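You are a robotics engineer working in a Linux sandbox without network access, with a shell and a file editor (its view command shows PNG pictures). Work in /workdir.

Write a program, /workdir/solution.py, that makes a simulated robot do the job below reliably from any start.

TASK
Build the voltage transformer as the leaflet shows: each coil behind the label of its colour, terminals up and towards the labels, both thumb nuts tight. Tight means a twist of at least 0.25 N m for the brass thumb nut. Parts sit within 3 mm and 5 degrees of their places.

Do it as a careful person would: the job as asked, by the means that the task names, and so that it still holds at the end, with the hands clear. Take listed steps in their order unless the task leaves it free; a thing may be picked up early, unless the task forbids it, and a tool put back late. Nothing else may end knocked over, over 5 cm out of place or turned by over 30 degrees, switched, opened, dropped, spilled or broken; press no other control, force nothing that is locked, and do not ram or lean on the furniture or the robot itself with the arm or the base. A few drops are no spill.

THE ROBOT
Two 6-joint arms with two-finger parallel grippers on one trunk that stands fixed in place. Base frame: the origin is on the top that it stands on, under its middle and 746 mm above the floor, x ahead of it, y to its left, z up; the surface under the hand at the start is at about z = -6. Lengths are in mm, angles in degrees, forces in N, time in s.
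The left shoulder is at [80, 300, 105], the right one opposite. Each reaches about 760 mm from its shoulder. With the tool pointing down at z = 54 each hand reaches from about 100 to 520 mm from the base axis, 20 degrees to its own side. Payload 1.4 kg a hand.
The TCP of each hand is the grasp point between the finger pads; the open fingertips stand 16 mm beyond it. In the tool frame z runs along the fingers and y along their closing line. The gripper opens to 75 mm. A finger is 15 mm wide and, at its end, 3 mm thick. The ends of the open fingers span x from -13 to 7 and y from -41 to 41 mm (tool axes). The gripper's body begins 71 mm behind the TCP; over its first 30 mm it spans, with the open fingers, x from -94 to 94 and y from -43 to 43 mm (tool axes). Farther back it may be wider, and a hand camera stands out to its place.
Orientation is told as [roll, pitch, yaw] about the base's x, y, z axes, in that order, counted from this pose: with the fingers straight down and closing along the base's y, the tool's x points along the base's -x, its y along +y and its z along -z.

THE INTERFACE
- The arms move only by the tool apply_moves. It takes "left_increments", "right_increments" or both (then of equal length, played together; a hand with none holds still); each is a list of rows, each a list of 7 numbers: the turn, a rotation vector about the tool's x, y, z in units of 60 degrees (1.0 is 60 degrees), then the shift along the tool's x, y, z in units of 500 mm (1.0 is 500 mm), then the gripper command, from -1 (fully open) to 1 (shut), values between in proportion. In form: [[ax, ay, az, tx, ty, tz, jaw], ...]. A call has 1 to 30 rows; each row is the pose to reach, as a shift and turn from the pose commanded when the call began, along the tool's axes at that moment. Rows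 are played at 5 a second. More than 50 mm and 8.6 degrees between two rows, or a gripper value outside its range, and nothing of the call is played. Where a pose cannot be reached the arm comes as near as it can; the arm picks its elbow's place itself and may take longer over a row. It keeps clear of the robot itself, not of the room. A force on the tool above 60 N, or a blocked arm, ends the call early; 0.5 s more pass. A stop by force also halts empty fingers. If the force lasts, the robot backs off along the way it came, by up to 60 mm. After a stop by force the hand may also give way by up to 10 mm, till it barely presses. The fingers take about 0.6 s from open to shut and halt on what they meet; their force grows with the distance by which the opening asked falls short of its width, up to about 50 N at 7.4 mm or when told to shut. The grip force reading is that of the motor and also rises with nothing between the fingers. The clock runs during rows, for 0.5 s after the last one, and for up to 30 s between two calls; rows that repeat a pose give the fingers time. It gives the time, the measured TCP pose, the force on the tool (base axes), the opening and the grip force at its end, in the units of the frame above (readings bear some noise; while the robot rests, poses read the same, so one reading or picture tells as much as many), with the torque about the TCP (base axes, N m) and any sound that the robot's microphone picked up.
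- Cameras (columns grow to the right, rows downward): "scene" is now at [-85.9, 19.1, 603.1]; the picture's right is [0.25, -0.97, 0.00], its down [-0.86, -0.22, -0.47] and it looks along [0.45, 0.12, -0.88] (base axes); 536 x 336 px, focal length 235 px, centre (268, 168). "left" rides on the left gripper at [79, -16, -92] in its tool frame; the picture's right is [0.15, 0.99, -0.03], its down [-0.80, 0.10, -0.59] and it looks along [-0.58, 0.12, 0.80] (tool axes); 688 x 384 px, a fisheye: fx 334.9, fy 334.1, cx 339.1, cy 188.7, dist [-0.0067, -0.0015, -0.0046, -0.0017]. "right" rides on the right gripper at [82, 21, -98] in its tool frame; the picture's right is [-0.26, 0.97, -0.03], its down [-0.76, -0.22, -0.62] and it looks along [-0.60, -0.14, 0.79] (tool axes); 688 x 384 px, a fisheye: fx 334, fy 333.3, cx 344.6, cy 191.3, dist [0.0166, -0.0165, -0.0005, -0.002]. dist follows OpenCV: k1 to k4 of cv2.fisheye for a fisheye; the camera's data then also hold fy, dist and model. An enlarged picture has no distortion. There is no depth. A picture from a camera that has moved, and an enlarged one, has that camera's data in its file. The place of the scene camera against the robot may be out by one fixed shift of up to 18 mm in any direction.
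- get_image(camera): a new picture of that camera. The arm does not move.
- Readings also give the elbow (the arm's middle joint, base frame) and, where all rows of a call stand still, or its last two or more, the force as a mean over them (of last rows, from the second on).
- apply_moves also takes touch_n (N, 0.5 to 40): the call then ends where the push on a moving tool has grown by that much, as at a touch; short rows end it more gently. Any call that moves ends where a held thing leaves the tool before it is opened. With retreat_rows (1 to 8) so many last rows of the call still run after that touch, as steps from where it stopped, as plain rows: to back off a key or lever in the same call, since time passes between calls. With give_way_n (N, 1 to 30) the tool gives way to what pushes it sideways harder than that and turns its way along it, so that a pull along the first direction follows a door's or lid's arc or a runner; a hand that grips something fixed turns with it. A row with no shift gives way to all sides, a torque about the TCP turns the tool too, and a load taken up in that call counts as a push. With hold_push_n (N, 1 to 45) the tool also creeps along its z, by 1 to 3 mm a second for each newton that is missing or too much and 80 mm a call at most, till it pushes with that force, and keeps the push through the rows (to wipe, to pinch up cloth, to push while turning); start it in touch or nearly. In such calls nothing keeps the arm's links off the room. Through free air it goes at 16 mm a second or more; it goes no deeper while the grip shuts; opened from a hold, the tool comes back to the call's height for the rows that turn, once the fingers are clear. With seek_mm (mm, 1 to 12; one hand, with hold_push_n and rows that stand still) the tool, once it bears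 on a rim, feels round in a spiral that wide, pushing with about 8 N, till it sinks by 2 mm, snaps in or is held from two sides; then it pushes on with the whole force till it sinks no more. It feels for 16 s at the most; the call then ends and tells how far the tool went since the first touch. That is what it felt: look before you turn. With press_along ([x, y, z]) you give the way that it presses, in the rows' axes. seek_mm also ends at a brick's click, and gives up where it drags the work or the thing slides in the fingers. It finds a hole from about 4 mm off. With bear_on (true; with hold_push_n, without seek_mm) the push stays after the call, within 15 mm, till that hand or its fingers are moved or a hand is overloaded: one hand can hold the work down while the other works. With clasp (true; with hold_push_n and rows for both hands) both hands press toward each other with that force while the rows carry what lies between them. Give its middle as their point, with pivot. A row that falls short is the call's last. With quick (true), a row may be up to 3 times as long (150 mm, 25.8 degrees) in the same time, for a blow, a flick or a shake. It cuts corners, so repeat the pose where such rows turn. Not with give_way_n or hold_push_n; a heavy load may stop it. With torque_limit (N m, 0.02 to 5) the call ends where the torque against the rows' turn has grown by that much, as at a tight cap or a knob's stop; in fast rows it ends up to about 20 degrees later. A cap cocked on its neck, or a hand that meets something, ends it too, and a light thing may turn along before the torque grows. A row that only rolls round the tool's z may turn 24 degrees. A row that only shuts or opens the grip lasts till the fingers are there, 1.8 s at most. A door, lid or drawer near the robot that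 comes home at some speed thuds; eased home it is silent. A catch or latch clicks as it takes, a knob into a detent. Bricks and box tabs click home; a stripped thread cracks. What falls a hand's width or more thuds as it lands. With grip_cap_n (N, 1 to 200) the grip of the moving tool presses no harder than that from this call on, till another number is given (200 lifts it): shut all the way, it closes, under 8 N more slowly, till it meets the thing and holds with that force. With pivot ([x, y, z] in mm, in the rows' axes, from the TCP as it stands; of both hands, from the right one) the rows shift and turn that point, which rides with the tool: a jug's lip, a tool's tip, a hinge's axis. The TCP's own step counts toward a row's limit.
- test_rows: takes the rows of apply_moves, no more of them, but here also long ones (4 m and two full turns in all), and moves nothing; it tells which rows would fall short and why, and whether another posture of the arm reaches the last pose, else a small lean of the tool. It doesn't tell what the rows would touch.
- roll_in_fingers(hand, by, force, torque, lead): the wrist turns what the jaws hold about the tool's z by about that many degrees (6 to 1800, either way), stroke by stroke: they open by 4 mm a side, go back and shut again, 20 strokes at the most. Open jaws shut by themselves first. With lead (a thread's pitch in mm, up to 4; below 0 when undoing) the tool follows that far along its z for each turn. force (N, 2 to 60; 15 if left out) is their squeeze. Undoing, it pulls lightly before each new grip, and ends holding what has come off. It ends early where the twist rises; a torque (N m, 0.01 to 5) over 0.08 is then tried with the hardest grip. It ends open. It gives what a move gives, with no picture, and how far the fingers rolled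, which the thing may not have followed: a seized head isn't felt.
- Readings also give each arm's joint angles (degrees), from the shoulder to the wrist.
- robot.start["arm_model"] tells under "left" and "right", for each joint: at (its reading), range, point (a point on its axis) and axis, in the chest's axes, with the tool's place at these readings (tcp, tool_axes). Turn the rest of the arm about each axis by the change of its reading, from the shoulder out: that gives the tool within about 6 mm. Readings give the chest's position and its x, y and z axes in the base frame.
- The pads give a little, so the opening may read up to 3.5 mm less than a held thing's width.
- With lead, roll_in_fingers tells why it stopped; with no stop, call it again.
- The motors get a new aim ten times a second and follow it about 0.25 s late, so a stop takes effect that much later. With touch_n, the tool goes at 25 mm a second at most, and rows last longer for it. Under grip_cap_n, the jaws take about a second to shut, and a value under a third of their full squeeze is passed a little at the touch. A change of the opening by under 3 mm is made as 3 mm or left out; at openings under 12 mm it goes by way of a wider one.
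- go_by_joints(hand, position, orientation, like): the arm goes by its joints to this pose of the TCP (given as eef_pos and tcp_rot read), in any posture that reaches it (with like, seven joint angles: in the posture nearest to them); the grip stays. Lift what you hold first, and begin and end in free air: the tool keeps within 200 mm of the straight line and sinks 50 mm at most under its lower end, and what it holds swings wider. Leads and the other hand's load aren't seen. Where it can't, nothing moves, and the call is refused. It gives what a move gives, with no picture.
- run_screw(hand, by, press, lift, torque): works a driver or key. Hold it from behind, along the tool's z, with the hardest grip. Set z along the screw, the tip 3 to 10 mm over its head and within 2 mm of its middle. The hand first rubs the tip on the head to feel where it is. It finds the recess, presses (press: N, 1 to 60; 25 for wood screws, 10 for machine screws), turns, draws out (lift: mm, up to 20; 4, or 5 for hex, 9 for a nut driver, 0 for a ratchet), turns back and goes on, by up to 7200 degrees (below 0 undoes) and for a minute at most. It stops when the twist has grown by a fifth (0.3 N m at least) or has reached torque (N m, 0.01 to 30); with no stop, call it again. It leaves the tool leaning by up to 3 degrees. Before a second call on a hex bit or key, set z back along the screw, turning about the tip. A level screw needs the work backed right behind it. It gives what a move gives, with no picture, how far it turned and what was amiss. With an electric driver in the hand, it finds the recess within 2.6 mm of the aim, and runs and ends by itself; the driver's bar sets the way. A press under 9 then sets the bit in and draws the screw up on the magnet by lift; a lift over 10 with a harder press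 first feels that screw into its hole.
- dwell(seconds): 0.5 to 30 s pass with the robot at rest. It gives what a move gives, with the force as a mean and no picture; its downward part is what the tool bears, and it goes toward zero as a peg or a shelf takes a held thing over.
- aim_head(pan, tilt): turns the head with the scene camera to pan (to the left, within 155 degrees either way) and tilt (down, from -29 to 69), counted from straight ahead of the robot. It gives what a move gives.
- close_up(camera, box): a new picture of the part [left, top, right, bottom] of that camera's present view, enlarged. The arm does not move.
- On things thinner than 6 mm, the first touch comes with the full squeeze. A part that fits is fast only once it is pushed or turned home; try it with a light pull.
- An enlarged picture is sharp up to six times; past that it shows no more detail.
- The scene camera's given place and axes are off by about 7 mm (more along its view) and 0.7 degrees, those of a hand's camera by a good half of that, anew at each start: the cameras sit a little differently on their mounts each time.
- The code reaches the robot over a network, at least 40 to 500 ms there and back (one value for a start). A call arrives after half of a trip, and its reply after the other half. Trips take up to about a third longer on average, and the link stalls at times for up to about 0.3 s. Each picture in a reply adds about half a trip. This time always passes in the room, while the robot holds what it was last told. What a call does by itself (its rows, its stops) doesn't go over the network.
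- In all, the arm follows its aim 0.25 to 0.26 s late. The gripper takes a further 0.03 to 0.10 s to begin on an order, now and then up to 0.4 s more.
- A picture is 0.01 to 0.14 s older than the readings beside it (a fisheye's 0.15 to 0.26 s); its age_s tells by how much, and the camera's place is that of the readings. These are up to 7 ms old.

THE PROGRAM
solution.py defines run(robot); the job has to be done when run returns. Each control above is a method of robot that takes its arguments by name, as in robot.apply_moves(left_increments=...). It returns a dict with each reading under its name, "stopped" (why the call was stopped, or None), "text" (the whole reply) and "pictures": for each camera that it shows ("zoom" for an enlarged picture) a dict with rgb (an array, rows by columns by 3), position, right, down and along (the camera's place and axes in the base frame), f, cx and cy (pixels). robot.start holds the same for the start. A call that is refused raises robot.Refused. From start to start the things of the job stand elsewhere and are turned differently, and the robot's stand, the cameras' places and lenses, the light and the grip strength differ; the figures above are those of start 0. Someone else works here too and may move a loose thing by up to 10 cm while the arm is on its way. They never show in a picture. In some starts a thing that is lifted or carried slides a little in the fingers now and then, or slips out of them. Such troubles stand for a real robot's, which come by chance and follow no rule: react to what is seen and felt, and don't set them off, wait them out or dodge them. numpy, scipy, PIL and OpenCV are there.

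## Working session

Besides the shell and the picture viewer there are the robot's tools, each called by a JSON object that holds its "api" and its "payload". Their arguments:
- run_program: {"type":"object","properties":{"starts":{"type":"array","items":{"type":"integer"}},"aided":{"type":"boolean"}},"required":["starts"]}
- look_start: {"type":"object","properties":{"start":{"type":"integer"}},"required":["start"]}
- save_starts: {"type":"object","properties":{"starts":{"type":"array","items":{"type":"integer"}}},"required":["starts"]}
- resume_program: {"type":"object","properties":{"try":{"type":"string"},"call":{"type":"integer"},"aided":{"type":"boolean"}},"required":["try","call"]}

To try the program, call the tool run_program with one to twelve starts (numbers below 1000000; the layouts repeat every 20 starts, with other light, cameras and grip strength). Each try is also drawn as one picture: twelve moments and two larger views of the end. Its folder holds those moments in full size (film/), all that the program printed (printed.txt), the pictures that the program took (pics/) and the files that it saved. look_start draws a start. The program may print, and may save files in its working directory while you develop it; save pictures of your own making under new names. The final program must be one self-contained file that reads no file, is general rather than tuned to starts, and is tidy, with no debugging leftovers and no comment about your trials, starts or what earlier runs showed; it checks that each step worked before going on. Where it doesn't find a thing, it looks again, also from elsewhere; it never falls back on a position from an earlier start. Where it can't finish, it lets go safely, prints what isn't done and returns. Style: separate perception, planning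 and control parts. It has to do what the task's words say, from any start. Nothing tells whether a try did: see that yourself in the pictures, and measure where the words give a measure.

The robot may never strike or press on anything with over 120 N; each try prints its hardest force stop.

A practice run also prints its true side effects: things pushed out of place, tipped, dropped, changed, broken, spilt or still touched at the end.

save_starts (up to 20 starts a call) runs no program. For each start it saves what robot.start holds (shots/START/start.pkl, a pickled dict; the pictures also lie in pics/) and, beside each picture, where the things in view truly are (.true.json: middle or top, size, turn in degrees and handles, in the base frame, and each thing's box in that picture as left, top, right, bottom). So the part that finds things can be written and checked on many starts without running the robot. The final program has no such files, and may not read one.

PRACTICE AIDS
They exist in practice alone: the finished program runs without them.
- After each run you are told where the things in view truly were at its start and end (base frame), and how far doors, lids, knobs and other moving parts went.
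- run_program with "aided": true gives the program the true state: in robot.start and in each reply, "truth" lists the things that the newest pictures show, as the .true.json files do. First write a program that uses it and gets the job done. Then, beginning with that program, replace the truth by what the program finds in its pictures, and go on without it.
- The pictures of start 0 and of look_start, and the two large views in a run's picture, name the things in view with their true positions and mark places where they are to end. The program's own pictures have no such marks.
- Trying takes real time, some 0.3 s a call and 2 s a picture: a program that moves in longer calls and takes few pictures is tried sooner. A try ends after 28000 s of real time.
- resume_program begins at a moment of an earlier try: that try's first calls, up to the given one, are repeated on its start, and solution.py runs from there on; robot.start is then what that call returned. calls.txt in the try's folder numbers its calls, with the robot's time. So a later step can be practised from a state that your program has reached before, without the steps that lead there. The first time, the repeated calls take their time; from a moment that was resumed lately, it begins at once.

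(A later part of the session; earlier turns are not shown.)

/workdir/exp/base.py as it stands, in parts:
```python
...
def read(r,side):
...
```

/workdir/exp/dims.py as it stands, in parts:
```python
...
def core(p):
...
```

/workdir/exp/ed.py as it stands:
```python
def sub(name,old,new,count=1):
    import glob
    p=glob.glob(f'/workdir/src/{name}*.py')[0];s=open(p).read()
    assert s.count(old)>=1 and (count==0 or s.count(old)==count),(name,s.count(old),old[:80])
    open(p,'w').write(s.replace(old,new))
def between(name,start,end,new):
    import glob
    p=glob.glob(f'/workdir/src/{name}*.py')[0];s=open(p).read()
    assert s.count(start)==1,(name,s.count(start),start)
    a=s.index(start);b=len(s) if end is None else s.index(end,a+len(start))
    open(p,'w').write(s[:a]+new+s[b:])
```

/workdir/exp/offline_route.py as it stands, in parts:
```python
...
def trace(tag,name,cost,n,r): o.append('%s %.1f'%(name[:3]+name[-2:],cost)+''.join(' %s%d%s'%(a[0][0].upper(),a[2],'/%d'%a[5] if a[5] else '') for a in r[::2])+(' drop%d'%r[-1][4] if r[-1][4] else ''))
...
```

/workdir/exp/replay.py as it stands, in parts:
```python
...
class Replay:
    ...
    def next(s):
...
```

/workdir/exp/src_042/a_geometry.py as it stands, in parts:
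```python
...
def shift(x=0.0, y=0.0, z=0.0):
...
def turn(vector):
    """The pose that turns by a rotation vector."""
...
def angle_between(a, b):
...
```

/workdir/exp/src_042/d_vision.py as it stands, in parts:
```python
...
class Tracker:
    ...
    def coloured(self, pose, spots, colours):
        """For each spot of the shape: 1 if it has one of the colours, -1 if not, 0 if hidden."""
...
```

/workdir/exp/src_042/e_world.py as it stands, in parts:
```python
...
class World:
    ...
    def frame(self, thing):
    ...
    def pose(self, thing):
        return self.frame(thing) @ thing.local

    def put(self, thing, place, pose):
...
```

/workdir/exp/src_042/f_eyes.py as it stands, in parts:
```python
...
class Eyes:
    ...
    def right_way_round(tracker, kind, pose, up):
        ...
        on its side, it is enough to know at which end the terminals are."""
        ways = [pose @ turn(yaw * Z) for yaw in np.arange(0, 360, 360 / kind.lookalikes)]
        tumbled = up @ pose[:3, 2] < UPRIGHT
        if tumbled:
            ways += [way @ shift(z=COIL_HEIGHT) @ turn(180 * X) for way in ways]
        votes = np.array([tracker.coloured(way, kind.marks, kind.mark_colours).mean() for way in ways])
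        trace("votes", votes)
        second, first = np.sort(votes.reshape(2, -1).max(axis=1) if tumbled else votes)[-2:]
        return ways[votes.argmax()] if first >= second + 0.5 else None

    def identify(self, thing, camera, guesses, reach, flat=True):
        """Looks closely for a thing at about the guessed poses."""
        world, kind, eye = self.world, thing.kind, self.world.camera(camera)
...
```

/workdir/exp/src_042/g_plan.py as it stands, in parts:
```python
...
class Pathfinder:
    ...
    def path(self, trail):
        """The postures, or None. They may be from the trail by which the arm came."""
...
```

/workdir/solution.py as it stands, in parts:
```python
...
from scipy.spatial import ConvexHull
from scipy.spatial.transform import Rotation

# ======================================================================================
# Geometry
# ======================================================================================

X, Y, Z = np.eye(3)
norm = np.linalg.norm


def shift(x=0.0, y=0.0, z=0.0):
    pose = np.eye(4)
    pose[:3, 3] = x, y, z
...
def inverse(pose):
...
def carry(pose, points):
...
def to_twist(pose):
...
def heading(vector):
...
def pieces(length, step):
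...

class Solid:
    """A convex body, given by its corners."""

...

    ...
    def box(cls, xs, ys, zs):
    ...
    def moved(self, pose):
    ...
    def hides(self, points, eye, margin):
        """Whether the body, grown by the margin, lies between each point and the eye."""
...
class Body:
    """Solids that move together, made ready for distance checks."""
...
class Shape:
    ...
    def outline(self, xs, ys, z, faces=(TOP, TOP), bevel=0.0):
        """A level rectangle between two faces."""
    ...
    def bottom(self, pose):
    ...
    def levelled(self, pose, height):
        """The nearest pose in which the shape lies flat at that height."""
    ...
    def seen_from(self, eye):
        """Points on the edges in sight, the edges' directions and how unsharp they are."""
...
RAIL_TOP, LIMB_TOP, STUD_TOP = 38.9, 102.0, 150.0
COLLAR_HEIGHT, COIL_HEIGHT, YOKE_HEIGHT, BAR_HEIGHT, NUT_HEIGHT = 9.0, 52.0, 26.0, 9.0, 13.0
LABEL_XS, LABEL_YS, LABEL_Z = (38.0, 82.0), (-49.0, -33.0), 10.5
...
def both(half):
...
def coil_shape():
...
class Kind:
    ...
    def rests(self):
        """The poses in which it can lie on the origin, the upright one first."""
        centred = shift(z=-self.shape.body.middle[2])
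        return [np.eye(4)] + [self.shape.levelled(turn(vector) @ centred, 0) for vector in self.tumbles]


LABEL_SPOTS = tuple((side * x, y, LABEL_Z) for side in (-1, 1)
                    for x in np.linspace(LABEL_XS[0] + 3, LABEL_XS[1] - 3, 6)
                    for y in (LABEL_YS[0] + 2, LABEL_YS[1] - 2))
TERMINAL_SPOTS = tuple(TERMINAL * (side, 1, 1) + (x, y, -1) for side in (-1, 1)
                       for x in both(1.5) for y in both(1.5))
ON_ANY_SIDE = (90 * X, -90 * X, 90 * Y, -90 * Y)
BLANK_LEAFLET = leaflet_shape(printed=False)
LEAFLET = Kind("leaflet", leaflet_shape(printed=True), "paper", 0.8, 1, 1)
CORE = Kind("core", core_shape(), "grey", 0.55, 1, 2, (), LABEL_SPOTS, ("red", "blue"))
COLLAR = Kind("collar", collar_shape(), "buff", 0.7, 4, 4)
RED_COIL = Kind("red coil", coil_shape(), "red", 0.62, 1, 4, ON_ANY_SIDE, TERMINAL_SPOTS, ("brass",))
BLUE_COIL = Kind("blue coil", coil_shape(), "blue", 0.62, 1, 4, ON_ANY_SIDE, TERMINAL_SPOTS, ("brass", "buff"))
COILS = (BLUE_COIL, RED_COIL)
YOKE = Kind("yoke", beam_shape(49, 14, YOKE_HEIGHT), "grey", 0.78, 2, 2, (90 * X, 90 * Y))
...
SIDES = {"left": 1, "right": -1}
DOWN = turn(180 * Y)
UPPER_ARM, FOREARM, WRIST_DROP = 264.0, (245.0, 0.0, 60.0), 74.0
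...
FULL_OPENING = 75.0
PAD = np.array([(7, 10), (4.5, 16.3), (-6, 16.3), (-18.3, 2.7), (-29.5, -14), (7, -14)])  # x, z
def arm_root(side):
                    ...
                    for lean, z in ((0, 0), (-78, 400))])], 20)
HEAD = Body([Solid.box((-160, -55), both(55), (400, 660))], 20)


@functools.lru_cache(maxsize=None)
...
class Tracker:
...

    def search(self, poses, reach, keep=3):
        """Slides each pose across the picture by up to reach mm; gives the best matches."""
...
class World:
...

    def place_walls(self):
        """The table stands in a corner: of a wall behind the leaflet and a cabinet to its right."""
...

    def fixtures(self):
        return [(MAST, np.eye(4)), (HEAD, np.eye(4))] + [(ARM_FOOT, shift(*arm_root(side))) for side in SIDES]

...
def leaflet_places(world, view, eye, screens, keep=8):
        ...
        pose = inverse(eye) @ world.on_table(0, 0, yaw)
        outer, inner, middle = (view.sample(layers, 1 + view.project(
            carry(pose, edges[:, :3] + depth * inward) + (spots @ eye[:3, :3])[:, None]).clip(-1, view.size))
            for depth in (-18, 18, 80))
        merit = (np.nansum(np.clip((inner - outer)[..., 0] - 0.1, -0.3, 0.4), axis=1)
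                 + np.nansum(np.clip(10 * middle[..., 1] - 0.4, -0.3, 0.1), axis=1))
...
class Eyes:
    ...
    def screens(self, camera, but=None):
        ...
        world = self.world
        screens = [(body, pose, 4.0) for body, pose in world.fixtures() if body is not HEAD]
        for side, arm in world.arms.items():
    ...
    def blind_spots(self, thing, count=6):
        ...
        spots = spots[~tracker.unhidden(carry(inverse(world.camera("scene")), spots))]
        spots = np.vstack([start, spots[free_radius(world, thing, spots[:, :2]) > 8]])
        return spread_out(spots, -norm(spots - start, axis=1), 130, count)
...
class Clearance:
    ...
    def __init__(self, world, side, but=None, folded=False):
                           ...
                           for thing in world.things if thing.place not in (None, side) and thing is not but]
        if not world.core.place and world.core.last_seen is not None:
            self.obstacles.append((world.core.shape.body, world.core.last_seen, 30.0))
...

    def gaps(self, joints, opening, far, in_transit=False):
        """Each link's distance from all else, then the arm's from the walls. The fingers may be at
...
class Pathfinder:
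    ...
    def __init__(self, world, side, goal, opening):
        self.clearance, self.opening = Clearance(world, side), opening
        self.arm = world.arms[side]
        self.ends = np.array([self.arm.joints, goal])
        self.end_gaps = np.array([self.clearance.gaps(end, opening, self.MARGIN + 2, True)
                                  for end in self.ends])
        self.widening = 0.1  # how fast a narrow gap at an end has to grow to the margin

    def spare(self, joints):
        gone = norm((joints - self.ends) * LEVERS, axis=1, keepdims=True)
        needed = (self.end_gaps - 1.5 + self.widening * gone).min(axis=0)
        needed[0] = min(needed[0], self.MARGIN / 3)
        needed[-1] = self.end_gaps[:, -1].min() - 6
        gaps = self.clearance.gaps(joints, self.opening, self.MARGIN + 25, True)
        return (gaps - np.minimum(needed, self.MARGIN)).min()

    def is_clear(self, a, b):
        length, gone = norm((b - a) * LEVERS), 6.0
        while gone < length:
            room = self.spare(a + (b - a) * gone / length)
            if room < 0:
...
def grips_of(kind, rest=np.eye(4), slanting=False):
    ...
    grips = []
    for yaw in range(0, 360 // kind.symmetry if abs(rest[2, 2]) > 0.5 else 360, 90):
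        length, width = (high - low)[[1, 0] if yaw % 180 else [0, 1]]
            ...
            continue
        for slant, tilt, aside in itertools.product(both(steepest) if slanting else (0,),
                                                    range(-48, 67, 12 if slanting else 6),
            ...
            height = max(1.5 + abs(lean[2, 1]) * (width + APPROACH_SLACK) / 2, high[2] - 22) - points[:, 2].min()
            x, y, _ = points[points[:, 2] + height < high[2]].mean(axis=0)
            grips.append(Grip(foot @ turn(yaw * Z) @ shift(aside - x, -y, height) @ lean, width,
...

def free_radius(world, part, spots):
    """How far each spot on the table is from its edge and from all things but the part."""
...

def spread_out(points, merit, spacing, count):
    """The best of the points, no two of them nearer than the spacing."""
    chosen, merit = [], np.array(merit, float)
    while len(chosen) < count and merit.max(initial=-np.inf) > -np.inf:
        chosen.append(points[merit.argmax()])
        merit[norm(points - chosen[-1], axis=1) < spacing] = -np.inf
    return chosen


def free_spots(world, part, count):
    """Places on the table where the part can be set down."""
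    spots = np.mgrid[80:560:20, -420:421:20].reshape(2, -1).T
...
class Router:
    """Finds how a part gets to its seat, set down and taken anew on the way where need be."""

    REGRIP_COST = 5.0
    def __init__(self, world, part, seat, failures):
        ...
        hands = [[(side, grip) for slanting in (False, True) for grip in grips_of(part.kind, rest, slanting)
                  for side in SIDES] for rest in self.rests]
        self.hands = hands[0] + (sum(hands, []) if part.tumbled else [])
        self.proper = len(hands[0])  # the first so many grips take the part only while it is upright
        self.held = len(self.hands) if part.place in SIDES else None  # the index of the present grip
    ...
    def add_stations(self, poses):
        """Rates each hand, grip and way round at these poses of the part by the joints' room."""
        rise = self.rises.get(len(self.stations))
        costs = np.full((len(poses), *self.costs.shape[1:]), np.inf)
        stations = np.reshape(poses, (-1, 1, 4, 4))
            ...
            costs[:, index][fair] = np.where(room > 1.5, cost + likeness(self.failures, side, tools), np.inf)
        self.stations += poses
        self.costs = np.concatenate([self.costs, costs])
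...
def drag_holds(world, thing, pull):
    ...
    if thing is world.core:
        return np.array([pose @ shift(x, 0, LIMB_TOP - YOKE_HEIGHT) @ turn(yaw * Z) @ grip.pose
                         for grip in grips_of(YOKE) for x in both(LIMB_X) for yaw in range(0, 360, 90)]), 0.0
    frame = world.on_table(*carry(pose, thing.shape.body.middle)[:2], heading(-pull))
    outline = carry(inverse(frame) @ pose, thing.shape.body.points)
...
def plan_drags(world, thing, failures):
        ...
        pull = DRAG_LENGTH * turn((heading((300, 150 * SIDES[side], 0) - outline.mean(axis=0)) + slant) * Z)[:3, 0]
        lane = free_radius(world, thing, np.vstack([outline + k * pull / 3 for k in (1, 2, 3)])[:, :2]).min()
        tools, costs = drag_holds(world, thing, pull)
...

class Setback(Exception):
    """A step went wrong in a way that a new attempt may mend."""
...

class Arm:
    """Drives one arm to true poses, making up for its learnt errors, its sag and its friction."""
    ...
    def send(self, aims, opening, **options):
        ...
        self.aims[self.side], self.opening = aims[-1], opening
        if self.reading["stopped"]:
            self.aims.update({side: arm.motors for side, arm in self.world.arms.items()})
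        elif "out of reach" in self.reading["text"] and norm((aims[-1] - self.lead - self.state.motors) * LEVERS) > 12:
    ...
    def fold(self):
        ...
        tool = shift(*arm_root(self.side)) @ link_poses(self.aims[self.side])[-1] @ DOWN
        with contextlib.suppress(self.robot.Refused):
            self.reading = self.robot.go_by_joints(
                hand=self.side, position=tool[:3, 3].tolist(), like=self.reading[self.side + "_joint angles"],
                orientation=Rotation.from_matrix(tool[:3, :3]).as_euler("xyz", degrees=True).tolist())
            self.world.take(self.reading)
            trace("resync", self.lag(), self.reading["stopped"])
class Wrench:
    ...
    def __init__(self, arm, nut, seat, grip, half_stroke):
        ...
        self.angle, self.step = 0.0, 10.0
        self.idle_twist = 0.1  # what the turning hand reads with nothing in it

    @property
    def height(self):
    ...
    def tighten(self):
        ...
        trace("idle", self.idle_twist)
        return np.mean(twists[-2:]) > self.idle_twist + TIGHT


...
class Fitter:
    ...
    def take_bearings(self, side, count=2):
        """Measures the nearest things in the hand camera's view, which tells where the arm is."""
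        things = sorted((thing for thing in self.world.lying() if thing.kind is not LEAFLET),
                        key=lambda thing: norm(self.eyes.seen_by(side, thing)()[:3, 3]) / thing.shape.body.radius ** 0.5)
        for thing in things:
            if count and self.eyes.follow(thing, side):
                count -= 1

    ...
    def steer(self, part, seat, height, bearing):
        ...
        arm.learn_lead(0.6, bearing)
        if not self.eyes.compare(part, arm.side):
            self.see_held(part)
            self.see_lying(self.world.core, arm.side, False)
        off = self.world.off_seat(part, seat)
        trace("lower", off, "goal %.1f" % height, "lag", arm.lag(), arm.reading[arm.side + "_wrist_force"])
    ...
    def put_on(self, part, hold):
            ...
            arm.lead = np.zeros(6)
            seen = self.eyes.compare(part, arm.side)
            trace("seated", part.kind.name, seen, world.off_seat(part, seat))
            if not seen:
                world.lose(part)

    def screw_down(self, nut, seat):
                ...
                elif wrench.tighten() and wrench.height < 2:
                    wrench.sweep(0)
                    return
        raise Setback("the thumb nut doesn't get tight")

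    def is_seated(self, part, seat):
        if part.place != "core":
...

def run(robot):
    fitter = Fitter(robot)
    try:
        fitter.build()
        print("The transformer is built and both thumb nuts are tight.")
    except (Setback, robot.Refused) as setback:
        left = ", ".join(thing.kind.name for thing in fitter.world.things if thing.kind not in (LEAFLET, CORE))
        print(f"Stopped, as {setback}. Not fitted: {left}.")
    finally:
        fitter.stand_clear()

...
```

```bash
cd /workdir && grep -A3000 "739s route" runs/042_start38/printed.txt | grep -E "Setback|NOTE|Stopped|identify core|votes" | sed "s/  */ /g; s/array//g" | cut -c1-150 | uniq | head -16; grep -A7 "385s lies" runs/042_start38/printed.txt | sed "s/  */ /g" | cut -c1-110 | head -3; grep -A200 "491s route" runs/042_start38/printed.txt | grep lower | sed "s/  */ /g" | cut -c1-150 | sed -n 12,26p
```

```text
Setback in fitting the red coil: the red coil sticks
Setback in fitting the red coil: the core isn't where it was
 [553] identify core scene sup 0.68 n 909 col 0.34 d [0. 0. 0. 0. 0. 0.]
 votes [ 0.5 -1. ]
Setback in fitting the red coil: the red coil sticks
Setback in fitting the red coil: the core isn't where it was
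 [664] identify core scene sup 0.70 n 909 col 0.35 d [0. 0. 0. 0. 0. 0.]
 votes [ 0.5 -1. ]
Setback in fitting the red coil: the core isn't where it was
 [705] identify core scene sup 0.69 n 909 col 0.34 d [0. 0. 0. 0. 0. 0.]
 votes [ 0.5 -1. ]
Setback in fitting the red coil: the core isn't where it was
Stopped, as fitting the red coil failed. Not fitted: red coil, blue coil, thumb nut, thumb nut, clamp bar, yoke.
385s lies red coil True 0.11100934201478173 -1.0073944830926171 [-0. 1. 0.]
 miss [-0.11 -0. -0.01 -0. -1. 0. ] chi 0
388s travel lag [0.01 0.34 0.6 ]
540s lower [ 0.13 0.36 -0.1 -0.48 0.33 9.72] goal 3.8 lag [ 0.23 -0.37 -4.96] [-4.2, 0.9, 16.3]
543s lower [ 0.1 0.34 0.02 -0.66 0.49 9.36] goal 1.7 lag [-0.37 0.07 -6.38] [-5.7, 0.5, 19.6]
547s lower [ 0.01 0.16 -0.06 -0.63 0.54 9.05] goal 0.4 lag [-0.57 -0.33 -7.07] [-7.5, -0.3, 22.3]
551s lower [ 0.02 0.03 -0.01 -0.38 0.5 9.63] goal -1.0 lag [-0.6 0.57 -9.31] [-8.5, 1.5, 26.8]
555s lower [ 0.08 -0.24 -0.02 -0.2 0.45 9.56] goal -1.4 lag [ 0.03 -0.25 -9.48] [-9.7, -1.6, 27.8]
559s lower [ 0.22 -0.22 0.02 -0.52 0.52 9.66] goal -2.4 lag [ -0.55 0.18 -10.93] [-10.8, -0.7, 34.1]
563s lower [-0.05 -0.13 -0.03 -0.61 0.38 9.71] goal -3.3 lag [ -1.22 0.38 -11.54] [-13.0, 1.0, 36.4]
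592s lower [ 0.06 -0.1 0.1 0.14 -0.71 72.82] goal 72.7 lag [-0.23 -1.99 -0.59] [4.4, -1.9, 0.5]
595s lower [ 0.03 -0.09 0.04 -0.2 -0.45 60.86] goal 59.7 lag [ 0.28 -0.01 -1.09] [4.5, -2.5, 1.2]
597s lower [ 0.01 -0.08 0.1 -0.28 -0.35 56.38] goal 56.1 lag [-0.3 0.15 -0.21] [6.1, -0.9, -0.2]
601s lower [ 0.02 -0.17 -0.12 0.01 0.37 51.17] goal 50.6 lag [-0.16 0.34 -0.47] [0.4, -0.3, -1.3]
603s lower [ 0.01 -0.1 -0.11 0.04 0.29 47.77] goal 47.7 lag [-0.26 -0.08 -0.17] [4.6, -2.2, 0.7]
606s lower [ 0.11 0.03 -0.09 -0.32 0.51 40.1 ] goal 39.8 lag [-0.31 0.11 -0.28] [3.7, -1.2, 0.3]
610s lower [-0.11 0.07 -0.01 0.14 0.14 32.37] goal 32.1 lag [ 0.33 0.83 -0.02] [0.9, 1.1, 0.6]
614s lower [-0.08 0.08 0.01 0.78 -0.06 22.84] goal 24.4 lag [ 0.84 -0.08 1.5 ] [1.5, 0.4, 0.1]
```

```bash
cd /workdir && python3 - <<'E'
import sys; sys.path.insert(0,'exp')
from ed import *
between('f_', '        ways = [pose @ turn(yaw * Z) for yaw in np.arange(0, 360, 360 / kind.lookalikes)]', '    def identify(self', '''        ways = [pose @ turn(yaw * Z) for yaw in np.arange(0, 360, 360 / kind.lookalikes)]
        if angle_between(up, pose[:3, 2]) > 6:
            ways += [way @ shift(z=COIL_HEIGHT) @ turn(180 * X) for way in ways]
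        votes = np.array([tracker.coloured(way, kind.marks, kind.mark_colours).mean() for way in ways])
        trace("votes", votes)
        best, lead = ways[votes.argmax()], 0.5
        if up @ best[:3, 2] < UPRIGHT:
            votes, lead = votes.reshape(2, -1).max(axis=1), 0.7
        return best if votes.max() >= np.sort(votes)[-2] + lead else None

''')
sub('e_','''        return self.frame(thing) @ thing.local
''','''        return self.frame(thing) @ thing.local if thing.place else thing.last_seen
''')
E
grep -n "trace(\|checkpoint(" src/*.py | cut -c1-110; awk 'length>120' src/*.py | wc -l; awk 'length>110' src/*.py | wc -l; awk 'length>100' src/*.py | wc -l; python3 -m pyflakes --version; python3 -m black --version
```

```text
src/e_world.py:55:        trace("miss", miss, miss @ weight @ miss)
src/f_eyes.py:195:        trace("follow", thing, camera, view, fit, tracker.screens, predict())
src/f_eyes.py:222:        trace("inspect", part, camera, tracker.view, fit, tracker.screens, expected)
src/f_eyes.py:245:        trace("votes", votes)
src/f_eyes.py:271:        trace("identify", thing, camera, view, fit, tracker.screens, fit.pose)
src/f_eyes.py:286:            trace("lies", kind.name, flat, tilt, height, pose[2, :3])
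src/g_plan.py:397:                trace("route", self.part.kind.name, round(cost, 1), len(self.short_by), [(se
src/h_control.py:49:        if short: trace("guard", self.side, ends[1].round(), text[:130])
src/h_control.py:86:                trace("SLIP", load.kind.name, self.world.pose(load)[:3, 3])
src/h_control.py:104:            trace("travel lag", self.lag())
src/h_control.py:155:        trace("width", self.state.opening, self.reading[self.side + "_finger_force"])
src/h_control.py:174:            trace("resync", self.lag(), self.reading["stopped"])
src/h_control.py:226:        trace("twists", np.array(twists))
src/h_control.py:231:        trace("idle", self.idle_twist)
src/i_job.py:215:        trace("drag", side, tool[:3, 3], pull, world.arms[side].joints_for(tool))
src/i_job.py:227:                trace("dragging", arm.lag(), arm.reading[side + "_wrist_force"])
src/i_job.py:264:        trace("lower", off, "goal %.1f" % height, "lag", arm.lag(), arm.reading[arm.side + "_
src/i_job.py:316:            trace("seated", part.kind.name, seen, world.off_seat(part, seat))
src/i_job.py:325:        trace("stroke", side, half_stroke, angle_between(grip[:3, 0], Z) - 90)
src/i_job.py:339:                trace("screw", self.world.off_seat(nut, seat)[3:], arm.lag())
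src/i_job.py:390:        checkpoint(self, "fit", part.kind, seat)
2
31
115
python3.13: No module named pyflakes
python3.13: No module named black
```

```bash
cd /workdir && python3 - <<'E'
import sys; sys.path.insert(0,'exp')
from ed import *
# layering
between('h_','class Setback(Exception):','class Arm:','')
sub('a_','''from scipy.spatial.transform import Rotation

''','''from scipy.spatial.transform import Rotation


class Setback(Exception):
    """A step went wrong in a way that a new attempt may mend."""


class NoPath(Setback):
    """The arm can't get to a posture, and hasn't moved."""


''')
between('g_','def free_radius(','def free_spots(','')
sub('a_','''class Solid:
''','''def spread_out(points, merit, spacing, count):
    """The best of the points, no two of them nearer than the spacing."""
    chosen, merit = [], np.array(merit, float)
    while len(chosen) < count and merit.max(initial=-np.inf) > -np.inf:
        chosen.append(points[merit.argmax()])
        merit[norm(points - chosen[-1], axis=1) < spacing] = -np.inf
    return chosen


class Solid:
''')
sub('e_','''    def place_walls(self):''','''    def free_radius(self, part, spots):
        """How far each spot on the table is from its edge and from all things but the part."""
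        radius = -self.overhang(spots)
        points = np.c_[spots[:, :2], np.full(len(spots), self.table_height + 5)]
        things = [(thing.shape.body, self.pose(thing)) for thing in self.lying() if thing is not part]
        for body, pose in FIXTURES + things:
            local = carry(inverse(pose), points)
            radius = np.minimum(radius, norm(local - np.clip(local, body.low, body.high), axis=1))
        return radius

    def place_walls(self):''')
between('e_','\n    def fixtures(self):',None,'')
sub('c_','''HEAD = Body([Solid.box((-160, -55), both(55), (400, 660))], 20)
''','''HEAD = Body([Solid.box((-160, -55), both(55), (400, 660))], 20)
FIXTURES = [(MAST, np.eye(4)), (HEAD, np.eye(4))] + [(ARM_FOOT, shift(*arm_root(side))) for side in SIDES]
''')
sub('f_','world.fixtures()','FIXTURES')
sub('g_','world.fixtures()','FIXTURES')
sub('f_','free_radius(world, thing, spots[:, :2])','world.free_radius(thing, spots)')
sub('g_','free_radius(world, part, spots)','world.free_radius(part, spots)')
sub('g_','free_radius(world, thing, np.vstack([outline + k * pull / 3 for k in (1, 2, 3)])[:, :2])','world.free_radius(thing, np.vstack([outline + k * pull / 3 for k in (1, 2, 3)]))')
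sub('i_','''            seen = self.eyes.compare(part, arm.side)
            trace("seated", part.kind.name, seen, world.off_seat(part, seat))
            if not seen:
                world.lose(part)
''','''            if not self.eyes.compare(part, arm.side):
                world.lose(part)
            trace("seated", part.kind.name, part.place, world.off_seat(part, seat))
''')
E
cat > final.sh <<'E'
#!/bin/bash
cd /workdir; cat src/*.py | grep -vE '^\s*(if short: )?(trace|checkpoint)\(' > solution.py; python3 -m py_compile solution.py
E
chmod +x final.sh; ./final.sh; awk 'length>108' solution.py
```

```text
BLUE_COIL = Kind("blue coil", coil_shape(), "blue", 0.62, 1, 4, ON_ANY_SIDE, TERMINAL_SPOTS, ("brass", "buff"))
    Body([Solid.box(both(26), both(31), (36, 226)), Solid.box(both(36), both(42), (226, UPPER_ARM + 36))], 20),
            carry(pose, edges[:, :3] + depth * inward) + (spots @ eye[:3, :3])[:, None]).clip(-1, view.size))
        view = self.close_up(camera, np.vstack([carry(pose, thing.shape.body.points[::7]) for pose in guesses]), reach)
            starts += [blank.refine(pose, pose, covariance, widths).pose for pose in blank.search(guesses, reach, 8)]
            pose[:3, 3] *= 1 + (world.table_height - thing.shape.bottom(eye @ pose)) / (eye[2, :3] @ pose[:3, 3])
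        if (fit.support < kind.clarity or fit.support * fit.count < (0.2 if kind is LEAFLET else 0.4) * whole
            poses += [turn(yaw * Z) @ rest for rest in kind.rests[1:3] for yaw in np.arange(0, 360, 360 / radius)]
        guesses = [self.world.on_table(*place, 0) @ shift(z=-thing.shape.bottom(pose)) @ pose for pose in poses]
        """Where a hand's camera should look for a lost thing: where it was, then where the head can't see."""
    return max(FOLDED, key=lambda joints: min(35, world.wall_gap(world.arms[side].bodies(joints, FULL_OPENING))))
                           twin.bodies(folded_posture(world, twin.side) if folded else twin.joints, twin.opening)]
                           for thing in world.things if thing.place not in (None, side) and thing is not but]
                                                    (0, *both(0.28 * length)) if kind in LIGHT_PARTS else (0,)):
            height = max(1.5 + abs(lean[2, 1]) * (width + APPROACH_SLACK) / 2, high[2] - 22) - points[:, 2].min()
                    and not any(solid.hides(carry(inverse(pose), [point]), carry(inverse(pose), camera[:3, 3]), 0)
            pads = np.vstack([np.insert(PAD, 1, y, axis=1) for y in both((grip.width + APPROACH_SLACK) / 2)])
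            if not self.stations and self.part.kind in COILS:  # from low down, it hides the core from the hand
            costs[:, index][fair] = np.where(room > 1.5, cost + likeness(self.failures, side, tools), np.inf)
                           for yaw in range(0, 360 // self.part.kind.symmetry if abs(rest[2, 2]) > 0.5 else 360, 30)])
            links.append((np.where(via.min(axis=0) < holding, 1 + via.argmin(axis=0), 0), lying.argmin(axis=1)))
        options.append((min(180, STROKE_STEP * len(longest_run(fair))) - cost, cost, side, grips, tools, fair))
                         for grip in grips_of(YOKE) for x in both(LIMB_X) for yaw in range(0, 360, 90)]), 0.0
    """Ways to draw a thing towards the middle of the arms' range, the best first: (side, tool pose, shift)."""
        pull = DRAG_LENGTH * turn((heading((300, 150 * SIDES[side], 0) - outline.mean(axis=0)) + slant) * Z)[:3, 0]
        """Whether the robot, which keeps clear of itself, would take the tool there and a little to all sides."""
        elif "out of reach" in self.reading["text"] and norm((aims[-1] - self.lead - self.state.motors) * LEVERS) > 12:
            count = max(pieces(norm(twists[:, :3], axis=1).max(), 7.0), pieces(norm(twists[:, 3:], axis=1).max(), step))
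        path = Pathfinder(self.world, self.side, goal, max(self.opening, self.state.opening)).path(self.trail)
        return self.reading[self.side + "_moment"][2] + np.cross(lever, self.reading[self.side + "_wrist_force"])[2]
                hand=self.side, position=tool[:3, 3].tolist(), like=self.reading[self.side + "_joint angles"],
        return self.world.pose(self.world.core) @ self.seat @ shift(z=self.height) @ turn(-angle * Z) @ self.grip
                        key=lambda thing: norm(self.eyes.seen_by(side, thing)()[:3, 3]) / thing.shape.body.radius ** 0.5)
        for camera in itertools.chain(["scene"], self.views_of(carry(world.pose(world.core), (0, LABEL_YS[0], 20)), 4)):
        seen = self.eyes.compare(thing, camera) if thing.place == "core" else self.eyes.follow(thing, camera)
        """Takes the held part over the studs. Where it hides the core from the hand, the head checks both."""
        """Moves the held part to that height over the seat; gives the twist by which it is then off the seat."""
        """Gets the part past the mouth. New landings vary the distance, which the camera tells least well."""
        elif world.core.is_bare and part.place == "table" and distance_from_arms(world.pose(world.core)) > CORE_REACH:
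            for kind, seat in sorted(seats, key=lambda item: -distance_from_arms(world.pose(world.core) @ item[1])):
                part = min((thing for thing in world.things if thing.kind is kind), key=lambda thing: not thing.place)
        left = ", ".join(thing.kind.name for thing in fitter.world.things if thing.kind not in (LEAFLET, CORE))
```

```bash
cd /workdir && cp -r src exp/src_pre_tidy && python3 - <<'E'
import sys; sys.path.insert(0,'exp')
from ed import *
# ---- parts
between('b_','RED_COIL = Kind(','COILS = (','''RED_COIL, BLUE_COIL = (
    Kind(f"{colour} coil", coil_shape(), colour, 0.62, 1, 4, ON_ANY_SIDE, TERMINAL_SPOTS, terminal_colours)
    for colour, terminal_colours in (("red", ("brass",)), ("blue", ("brass", "buff"))))
''')
sub('b_','''for vector in self.tumbles]
''','''for vector in self.tumbles]

    def yaws(self, rest, step):
        """The different ways in which it can be turned while it lies so."""
        return range(0, 360 // self.symmetry if abs(rest[2, 2]) > 0.5 else 360, step)
''')
sub('c_','''    Body([Solid.box(both(26), both(31), (36, 226)), Solid.box(both(36), both(42), (226, UPPER_ARM + 36))], 20),
''','''    Body([Solid.box(both(26), both(31), (36, 226)), Solid.box(both(36), both(42), (226, 300))], 20),
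''')
# ---- eyes
sub('f_','''        outer, inner, middle = (view.sample(layers, 1 + view.project(
            carry(pose, edges[:, :3] + depth * inward) + (spots @ eye[:3, :3])[:, None]).clip(-1, view.size))
            for depth in (-18, 18, 80))
''','''        frames = [carry(pose, edges[:, :3] + depth * inward) + (spots @ eye[:3, :3])[:, None]
                  for depth in (-18, 18, 80)]
        outer, inner, middle = (view.sample(layers, 1 + view.project(frame).clip(-1, view.size))
                                for frame in frames)
''')
between('f_','    def identify(self','    def search(self','''    def best_fit(self, tracker, kind, eye, guesses, reach, covariance, count):
        """The best fit on the table within reach of the likeliest guesses, or None."""
        widths = max(1.0, kind.shape.step / 3) * np.array([3, 3, 2, 2, 1.4, 1, 0.6, 0.3, 0.15, 0, 0])
        starts, fits = tracker.search(guesses, reach, count), []
        if kind is LEAFLET:
            blank = Tracker(tracker.view, BLANK_LEAFLET, tracker.screens)
            starts += [blank.refine(pose, pose, covariance, widths).pose
                       for pose in blank.search(guesses, reach, 8)]
        for pose in starts:
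            sunk = self.world.table_height - kind.shape.bottom(eye @ pose)
            pose[:3, 3] *= 1 + sunk / (eye[2, :3] @ pose[:3, 3])
            fits.append(tracker.refine(pose, pose, covariance, widths))
        return max(fits, key=lambda fit: (fit.support - 0.5) * fit.count, default=None)

    @staticmethod
    def is_convincing(fit, tracker, thing):
        kind = thing.kind
        trace("identify", thing, "", tracker.view, fit, tracker.screens, fit.pose)
        whole = len(thing.shape.seen_from(inverse(fit.pose)[:3, 3])[0])
        return (fit.support >= kind.clarity
                and fit.support * fit.count >= (0.2 if kind is LEAFLET else 0.4) * whole
                and tracker.colour_share(fit.pose, kind.colour) >= (0.25 if thing.is_bare else 0.05))

    def identify(self, thing, camera, guesses, reach, flat=True):
        """Looks closely for a thing at about the guessed poses."""
        world, kind, eye = self.world, thing.kind, self.world.camera(camera)
        guesses = [inverse(eye) @ pose for pose in guesses]
        points = np.vstack([carry(pose, thing.shape.body.points[::7]) for pose in guesses])
        view = self.close_up(camera, points, reach)
        if view is None:
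            return False
        tracker = Tracker(view, thing.shape, self.screens(camera, thing))
        covariance = np.diag([1, 1, 10, 30, 30, 15] if flat else [10, 10, 10, 30, 30, 30]) ** 2.0
        fit = self.best_fit(tracker, kind, eye, guesses, reach, covariance, 4 if flat else 14)
        if fit is None or not self.is_convincing(fit, tracker, thing):
            return False
        if kind.marks:
            pose = self.right_way_round(tracker, kind, fit.pose, eye[2, :3])
            if pose is None:
                return False
            fit = tracker.refine(pose, pose, covariance)
        pose = eye @ fit.pose
        if not flat:
            tilt = norm(to_twist(inverse(pose) @ thing.shape.levelled(pose, 0))[:3])
            height = thing.shape.bottom(pose) - world.table_height
            flat = tilt < 4 and height < 2 + norm(fit.pose[:3, 3]) / 60
            trace("lies", kind.name, flat, tilt, height, pose[2, :3])
        world.lay(thing, pose, 30.0, flat)
        if not self.believe(self.seen_by(camera, thing), fit, 12 if kind is LEAFLET else 1):
            world.lose(thing)
        return thing.place is not None

    def identify_at(self, thing, camera, place, fallen):
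        """Looks closely for a thing at a place on the table: upright, or lying anyhow if fallen."""
        kind, radius, spot = thing.kind, thing.shape.body.radius, self.world.on_table(*place, 0)
        yaws = np.arange(0, 360, 360 / radius)
        poses = [turn(yaw * Z) for yaw in yaws if yaw < 360 / kind.lookalikes or not thing.is_bare]
        if fallen:
            poses += [turn(yaw * Z) @ rest for rest in kind.rests[1:3] for yaw in yaws]
            poses += [turn(15 * axis) @ pose for pose in poses for axis in (X, Y, -X, -Y)]
        guesses = [spot @ shift(z=-thing.shape.bottom(pose)) @ pose for pose in poses]
        return self.identify(thing, camera, guesses, 10 + 0.4 * radius, not fallen)

''')
sub('f_','''"""Where a hand's camera should look for a lost thing: where it was, then where the head can't see."""''','''"""Where a hand should look for a lost thing: where it was, then where the head can't see."""''')
# ---- planning
between('g_','    return max(FOLDED, key','        if not world.core.place and','''    arm = world.arms[side]
    return max(FOLDED, key=lambda joints: min(35, world.wall_gap(arm.bodies(joints, FULL_OPENING))))


class Clearance:
    """What one arm has to keep clear of, with the other arm where it is or else folded."""

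    def __init__(self, world, side, but=None, folded=False):
        self.world, self.arm = world, world.arms[side]
        twin = world.arms[other(side)]
        posture = folded_posture(world, twin.side) if folded else twin.joints
        self.obstacles = [(body, pose, 6.0) for body, pose in FIXTURES]  # each with its own margin
        self.obstacles += [(body, pose, 18.0 if folded else 10.0)
                           for body, pose in twin.bodies(posture, twin.opening)]
        self.obstacles += [(thing.shape.body, world.pose(thing), 8.0 if thing.kind is LEAFLET else 0.0)
                           for thing in world.things
                           if thing.place not in (None, side) and thing is not but]
''')
sub('g_','''    def gaps(self, joints, opening, far, in_transit=False):''','''    def blocks_sight(self, point, eye):
        return any(solid.hides(carry(inverse(pose), [point]), carry(inverse(pose), eye), 0)
                   for body, pose, _ in self.obstacles for solid in body.solids)

    def gaps(self, joints, opening, far, in_transit=False):''')
sub('g_','''                    and not any(solid.hides(carry(inverse(pose), [point]), carry(inverse(pose), camera[:3, 3]), 0)
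                                for body, pose, _ in clearance.obstacles for solid in body.solids)):
''','''                    and not clearance.blocks_sight(point, camera[:3, 3])):
''')
sub('g_','for yaw in range(0, 360 // kind.symmetry if abs(rest[2, 2]) > 0.5 else 360, 90):','for yaw in kind.yaws(rest, 90):')
between('g_','        for slant, tilt, aside in itertools.product(','            x, y, _ = points[','''        slants, tilts = both(steepest) if slanting else (0,), range(-48, 67, 12 if slanting else 6)
        asides = (0, *both(0.28 * length)) if kind in LIGHT_PARTS else (0,)
        for slant, tilt, aside in itertools.product(slants, tilts, asides):
            lean = turn(slant * X) @ turn(-tilt * Y) @ DOWN
            points = carry(lean, pad)
            tip_height = max(1.5 + abs(lean[2, 1]) * (width + APPROACH_SLACK) / 2, high[2] - 22)
            height = tip_height - points[:, 2].min()
''')
between('g_','            pads = np.vstack([np.insert(PAD','        self.stations += poses','''            pads = np.vstack([np.insert(PAD, 1, y / 2, axis=1) for y in both(grip.width + APPROACH_SLACK)])
            floor = self.world.table_height + (-6 if index == self.held else 0.5)
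            fair = (lowest(pads, tools) > floor) & (tools[..., 2, 2] < -0.3)
            fair &= np.abs(tools[..., 2, 1]) < (0.1 if is_seat else 0.5)
            fair &= (stations[..., 2, 2] > UPRIGHT) | (index >= self.proper)
            tools = tools[fair]
            room = room_at(self.world.arms[side], np.array([tools, backed_off(tools, 1, rise)])).min(axis=0)
            cost = (grip.cost / 2 + 4 * np.exp(-room.clip(0) / 5) + 6 * np.abs(tools[:, 2, 1])
                    + likeness(self.failures, side, tools))
            if is_seat and self.part.kind in COILS:  # a coil hides the core from a hand camera that is low
                cost += 0.7 * (np.degrees(np.arcsin(-tools[:, 2, 0])) - 40).clip(0)
            costs[:, index][fair] = np.where(room > 1.5, cost, np.inf)
''')
sub('g_','''        rise = self.rises.get(len(self.stations))
''','''        rise, is_seat = self.rises.get(len(self.stations)), not self.stations
''')
sub('g_','''                           for rest in self.rests
                           for yaw in range(0, 360 // self.part.kind.symmetry if abs(rest[2, 2]) > 0.5 else 360, 30)])
''','''                           for rest in self.rests for yaw in self.part.kind.yaws(rest, 30)])
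''')
sub('g_','''    """Finds how a part gets to its seat, set down and taken anew on the way where need be."""''','''    """Finds how a part gets to its seat, set down and taken anew on the way where need be.
    Station 0 is the seat, station 1 is where the part is, and the others are free spots."""''')
sub('g_','''            links.append((np.where(via.min(axis=0) < holding, 1 + via.argmin(axis=0), 0), lying.argmin(axis=1)))
''','''            next_station = np.where(via.min(axis=0) < holding, 1 + via.argmin(axis=0), 0)
            links.append((next_station, lying.argmin(axis=1)))
''')
sub('g_','''        options.append((min(180, STROKE_STEP * len(longest_run(fair))) - cost, cost, side, grips, tools, fair))
''','''        hope = min(180, STROKE_STEP * len(longest_run(fair))) - cost
        options.append((hope, cost, side, grips, tools, fair))
''')
sub('g_','''        return np.array([pose @ shift(x, 0, LIMB_TOP - YOKE_HEIGHT) @ turn(yaw * Z) @ grip.pose
                         for grip in grips_of(YOKE) for x in both(LIMB_X) for yaw in range(0, 360, 90)]), 0.0
''','''        tools = [pose @ shift(x, 0, LIMB_TOP - YOKE_HEIGHT) @ turn(yaw * Z) @ grip.pose
                 for grip in grips_of(YOKE) for x in both(LIMB_X) for yaw in range(0, 360, 90)]
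        return np.array(tools), 0.0
''')
sub('g_','''"""Ways to draw a thing towards the middle of the arms' range, the best first: (side, tool pose, shift)."""''','''"""Ways to draw a thing into the arms' range, the best first, as (side, tool pose, shift)."""''')
sub('g_','''        pull = DRAG_LENGTH * turn((heading((300, 150 * SIDES[side], 0) - outline.mean(axis=0)) + slant) * Z)[:3, 0]
''','''        inward = heading((300, 150 * SIDES[side], 0) - outline.mean(axis=0))
        pull = DRAG_LENGTH * turn((inward + slant) * Z)[:3, 0]
''')
# ---- control
sub('h_','''"""Whether the robot, which keeps clear of itself, would take the tool there and a little to all sides."""''','''"""Whether the robot, which keeps clear of itself, would take the tool there and round about."""''')
sub('h_','''        if self.reading["stopped"]:
''','''        lag = norm((aims[-1] - self.lead - self.state.motors) * LEVERS)
        if self.reading["stopped"]:
''')
sub('h_','and norm((aims[-1] - self.lead - self.state.motors) * LEVERS) > 12:','and lag > 12:')
sub('h_','''            count = max(pieces(norm(twists[:, :3], axis=1).max(), 7.0), pieces(norm(twists[:, 3:], axis=1).max(), step))
''','''            angle, length = norm(twists.reshape(-1, 2, 3), axis=2).max(axis=0)
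            count = max(pieces(angle, 7.0), pieces(length, step))
''')
sub('h_','''        path = Pathfinder(self.world, self.side, goal, max(self.opening, self.state.opening)).path(self.trail)
''','''        opening = max(self.opening, self.state.opening)
        path = Pathfinder(self.world, self.side, goal, opening).path(self.trail)
''')
sub('h_','''        return self.reading[self.side + "_moment"][2] + np.cross(lever, self.reading[self.side + "_wrist_force"])[2]
''','''        moment, force = self.reading[self.side + "_moment"], self.reading[self.side + "_wrist_force"]
        return moment[2] + np.cross(lever, force)[2]
''')
sub('h_','''        with contextlib.suppress(self.robot.Refused):
            self.reading = self.robot.go_by_joints(
                hand=self.side, position=tool[:3, 3].tolist(), like=self.reading[self.side + "_joint angles"],
                orientation=Rotation.from_matrix(tool[:3, :3]).as_euler("xyz", degrees=True).tolist())
''','''        orientation = Rotation.from_matrix(tool[:3, :3]).as_euler("xyz", degrees=True)
        with contextlib.suppress(self.robot.Refused):
            self.reading = self.robot.go_by_joints(
                hand=self.side, position=tool[:3, 3].tolist(), orientation=orientation.tolist(),
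                like=self.reading[self.side + "_joint angles"])
''')
sub('h_','''        return self.world.pose(self.world.core) @ self.seat @ shift(z=self.height) @ turn(-angle * Z) @ self.grip
''','''        nut = self.world.pose(self.world.core) @ self.seat @ shift(z=self.height)
        return nut @ turn(-angle * Z) @ self.grip
''')
# ---- job
sub('i_','''        things = sorted((thing for thing in self.world.lying() if thing.kind is not LEAFLET),
                        key=lambda thing: norm(self.eyes.seen_by(side, thing)()[:3, 3]) / thing.shape.body.radius ** 0.5)
        for thing in things:
            if count and self.eyes.follow(thing, side):
''','''        def remoteness(thing):
            return norm(self.eyes.seen_by(side, thing)()[:3, 3]) / math.sqrt(thing.shape.body.radius)

        for thing in sorted(self.world.lying(), key=remoteness):
            if count and thing.kind is not LEAFLET and self.eyes.follow(thing, side):
''')
sub('i_','''        for camera in itertools.chain(["scene"], self.views_of(carry(world.pose(world.core), (0, LABEL_YS[0], 20)), 4)):
''','''        labels = carry(world.pose(world.core), (0, LABEL_YS[0], 20))
        for camera in itertools.chain(["scene"], self.views_of(labels, 4)):
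''')
sub('i_','''        seen = self.eyes.compare(thing, camera) if thing.place == "core" else self.eyes.follow(thing, camera)
''','''        measure = self.eyes.compare if thing.place == "core" else self.eyes.follow
        seen = measure(thing, camera)
''')
sub('i_','"""Takes the held part over the studs. Where it hides the core from the hand, the head checks both."""','"""Takes the held part over the studs. If it hides the core from the hand, the head checks both."""')
sub('i_','"""Moves the held part to that height over the seat; gives the twist by which it is then off the seat."""','"""Moves the held part to that height over the seat; gives its twist from the seat as then seen."""')
sub('i_','"""Gets the part past the mouth. New landings vary the distance, which the camera tells least well."""','"""Gets the part past the mouth. New landings vary the distance, which a camera tells worst."""')
sub('i_','''        elif world.core.is_bare and part.place == "table" and distance_from_arms(world.pose(world.core)) > CORE_REACH:
''','''        elif (world.core.is_bare and part.place == "table"
              and distance_from_arms(world.pose(world.core)) > CORE_REACH):
''')
sub('i_','''            for kind, seat in sorted(seats, key=lambda item: -distance_from_arms(world.pose(world.core) @ item[1])):
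                part = min((thing for thing in world.things if thing.kind is kind), key=lambda thing: not thing.place)
''','''            seats.sort(key=lambda item: -distance_from_arms(world.pose(world.core) @ item[1]))
            for kind, seat in seats:
                parts = [thing for thing in world.things if thing.kind is kind]
                part = next((thing for thing in parts if thing.place), parts[0])
''')
between('i_','def run(robot):',None,'''def run(robot):
    fitter = Fitter(robot)
    try:
        fitter.build()
        print("The transformer is built and both thumb nuts are tight.")
    except Exception as error:
        names = [thing.kind.name for thing in fitter.world.things if thing.kind not in (LEAFLET, CORE)]
        print(f"Stopped: {error}. Not fitted: {', '.join(names)}.")
    fitter.stand_clear()
''')
E
./final.sh; awk 'length>108' solution.py; wc -l solution.py; cat > exp/unused.py <<'E'
import ast,collections,re
s=open('/workdir/solution.py').read();t=ast.parse(s)
used=collections.Counter([n.id for n in ast.walk(t) if isinstance(n,ast.Name) and isinstance(n.ctx,ast.Load)]+[n.attr for n in ast.walk(t) if isinstance(n,ast.Attribute) and isinstance(n.ctx,ast.Load)])
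defs={n.name for n in ast.walk(t) if isinstance(n,(ast.FunctionDef,ast.ClassDef))}|{n.id for n in ast.walk(t) if isinstance(n,ast.Name) and isinstance(n.ctx,ast.Store)}|{n.attr for n in ast.walk(t) if isinstance(n,ast.Attribute) and isinstance(n.ctx,ast.Store)}|{(a.asname or a.name) for n in ast.walk(t) if isinstance(n,(ast.Import,ast.ImportFrom)) for a in n.names}
print('unused',[d for d in defs if not used[d]])
import builtins,symtable
g=symtable.symtable(s,'s','exec');G={x.get_name() for x in g.get_symbols() if x.is_assigned() or x.is_imported()}|set(dir(builtins))
def walk(tb):
    for x in tb.get_symbols():
        if x.is_global() and x.is_referenced() and x.get_name() not in G: print('undefined',tb.get_name(),x.get_name())
    for c in tb.get_children(): walk(c)
walk(g)
for f in ast.walk(t):
    if isinstance(f,ast.FunctionDef):
        L={n.id for n in ast.walk(f) if isinstance(n,ast.Name) and isinstance(n.ctx,ast.Load)}
        S={n.id for n in ast.walk(f) if isinstance(n,ast.Name) and isinstance(n.ctx,ast.Store)}|{a.arg for a in f.args.args}
        if S-L-{'_'}: print(f.name,S-L-{'_'})
E
python3 exp/unused.py; OMP_NUM_THREADS=1 python3 exp/offline_route.py 0 12 2>&1 | cut -c1-400
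```

```text
2497 solution.py
unused ['__getitem__', '__init__', '_', '__post_init__']
is_seated {'self'}
0 6s colar 2.5 L30 drop23|colar 2.2 L36 drop18|bluil 1.2 L12 L24|redil 3.8 R24 drop34|yokke 1.0 L18|claar 2.7 L18|thuut 1.6 L24|st l30 144|thuut 1.6 L18|st l18 144
12 7s fold left [ 0. -24.]|HAUL left [ -30 35 3 -103 11 5] [-55. 23. 0.]|HAUL left [-31 24 14 -97 11 7] [-55. 23. 0.]|HAUL left [-31 16 16 -79 9 9] [-55. 23. 0.]|DRAG right [ 9 56 -32 -55 -8 -102]|colar 4.4 R24 L30 drop23|colar 2.8 L30 drop12|redil 1.4 R12 L36|bluil 1.1 R12 L30|yokke 3.3 R42 L30|claar 2.2 L42|DRAG right [ 11 80 -62 -73 -16 -101]|thuut 4.8 R48|st l48 120|thuut 1.8 L30|st l36 132
```

```bash
cd /workdir && python3 - <<'E'
import sys; sys.path.insert(0,'exp')
from ed import *
sub('i_','''    def is_seated(self, part, seat):''','''    @staticmethod
    def is_seated(part, seat):''')
sub('h_','''        self.idle_twist = 0.1  # what the turning hand reads with nothing in it
''','''        self.idle_twist = 0.1  # what the turning hand reads with nothing in it
        self.tightness = 0.0  # the twist that the nut has taken
''')
sub('h_','''        return np.mean(twists[-2:]) > self.idle_twist + TIGHT
''','''        self.tightness = np.mean(twists[-2:]) - self.idle_twist
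        return self.tightness > TIGHT
''')
sub('i_','''                    wrench.sweep(0)
''','''                    print(f"A thumb nut is tight at about {wrench.tightness:.2f} N m.")
                    wrench.sweep(0)
''')
sub('i_','The transformer is built and both thumb nuts are tight.','The transformer is built.')
E
./final.sh; python3 exp/unused.py; grep -c "trace\|checkpoint" solution.py; md5sum solution.py
```

```text
unused ['_', '__init__', '__post_init__', '__getitem__']
0
4c2c51728af544a50fe46e29caf9a2a7  solution.py
```

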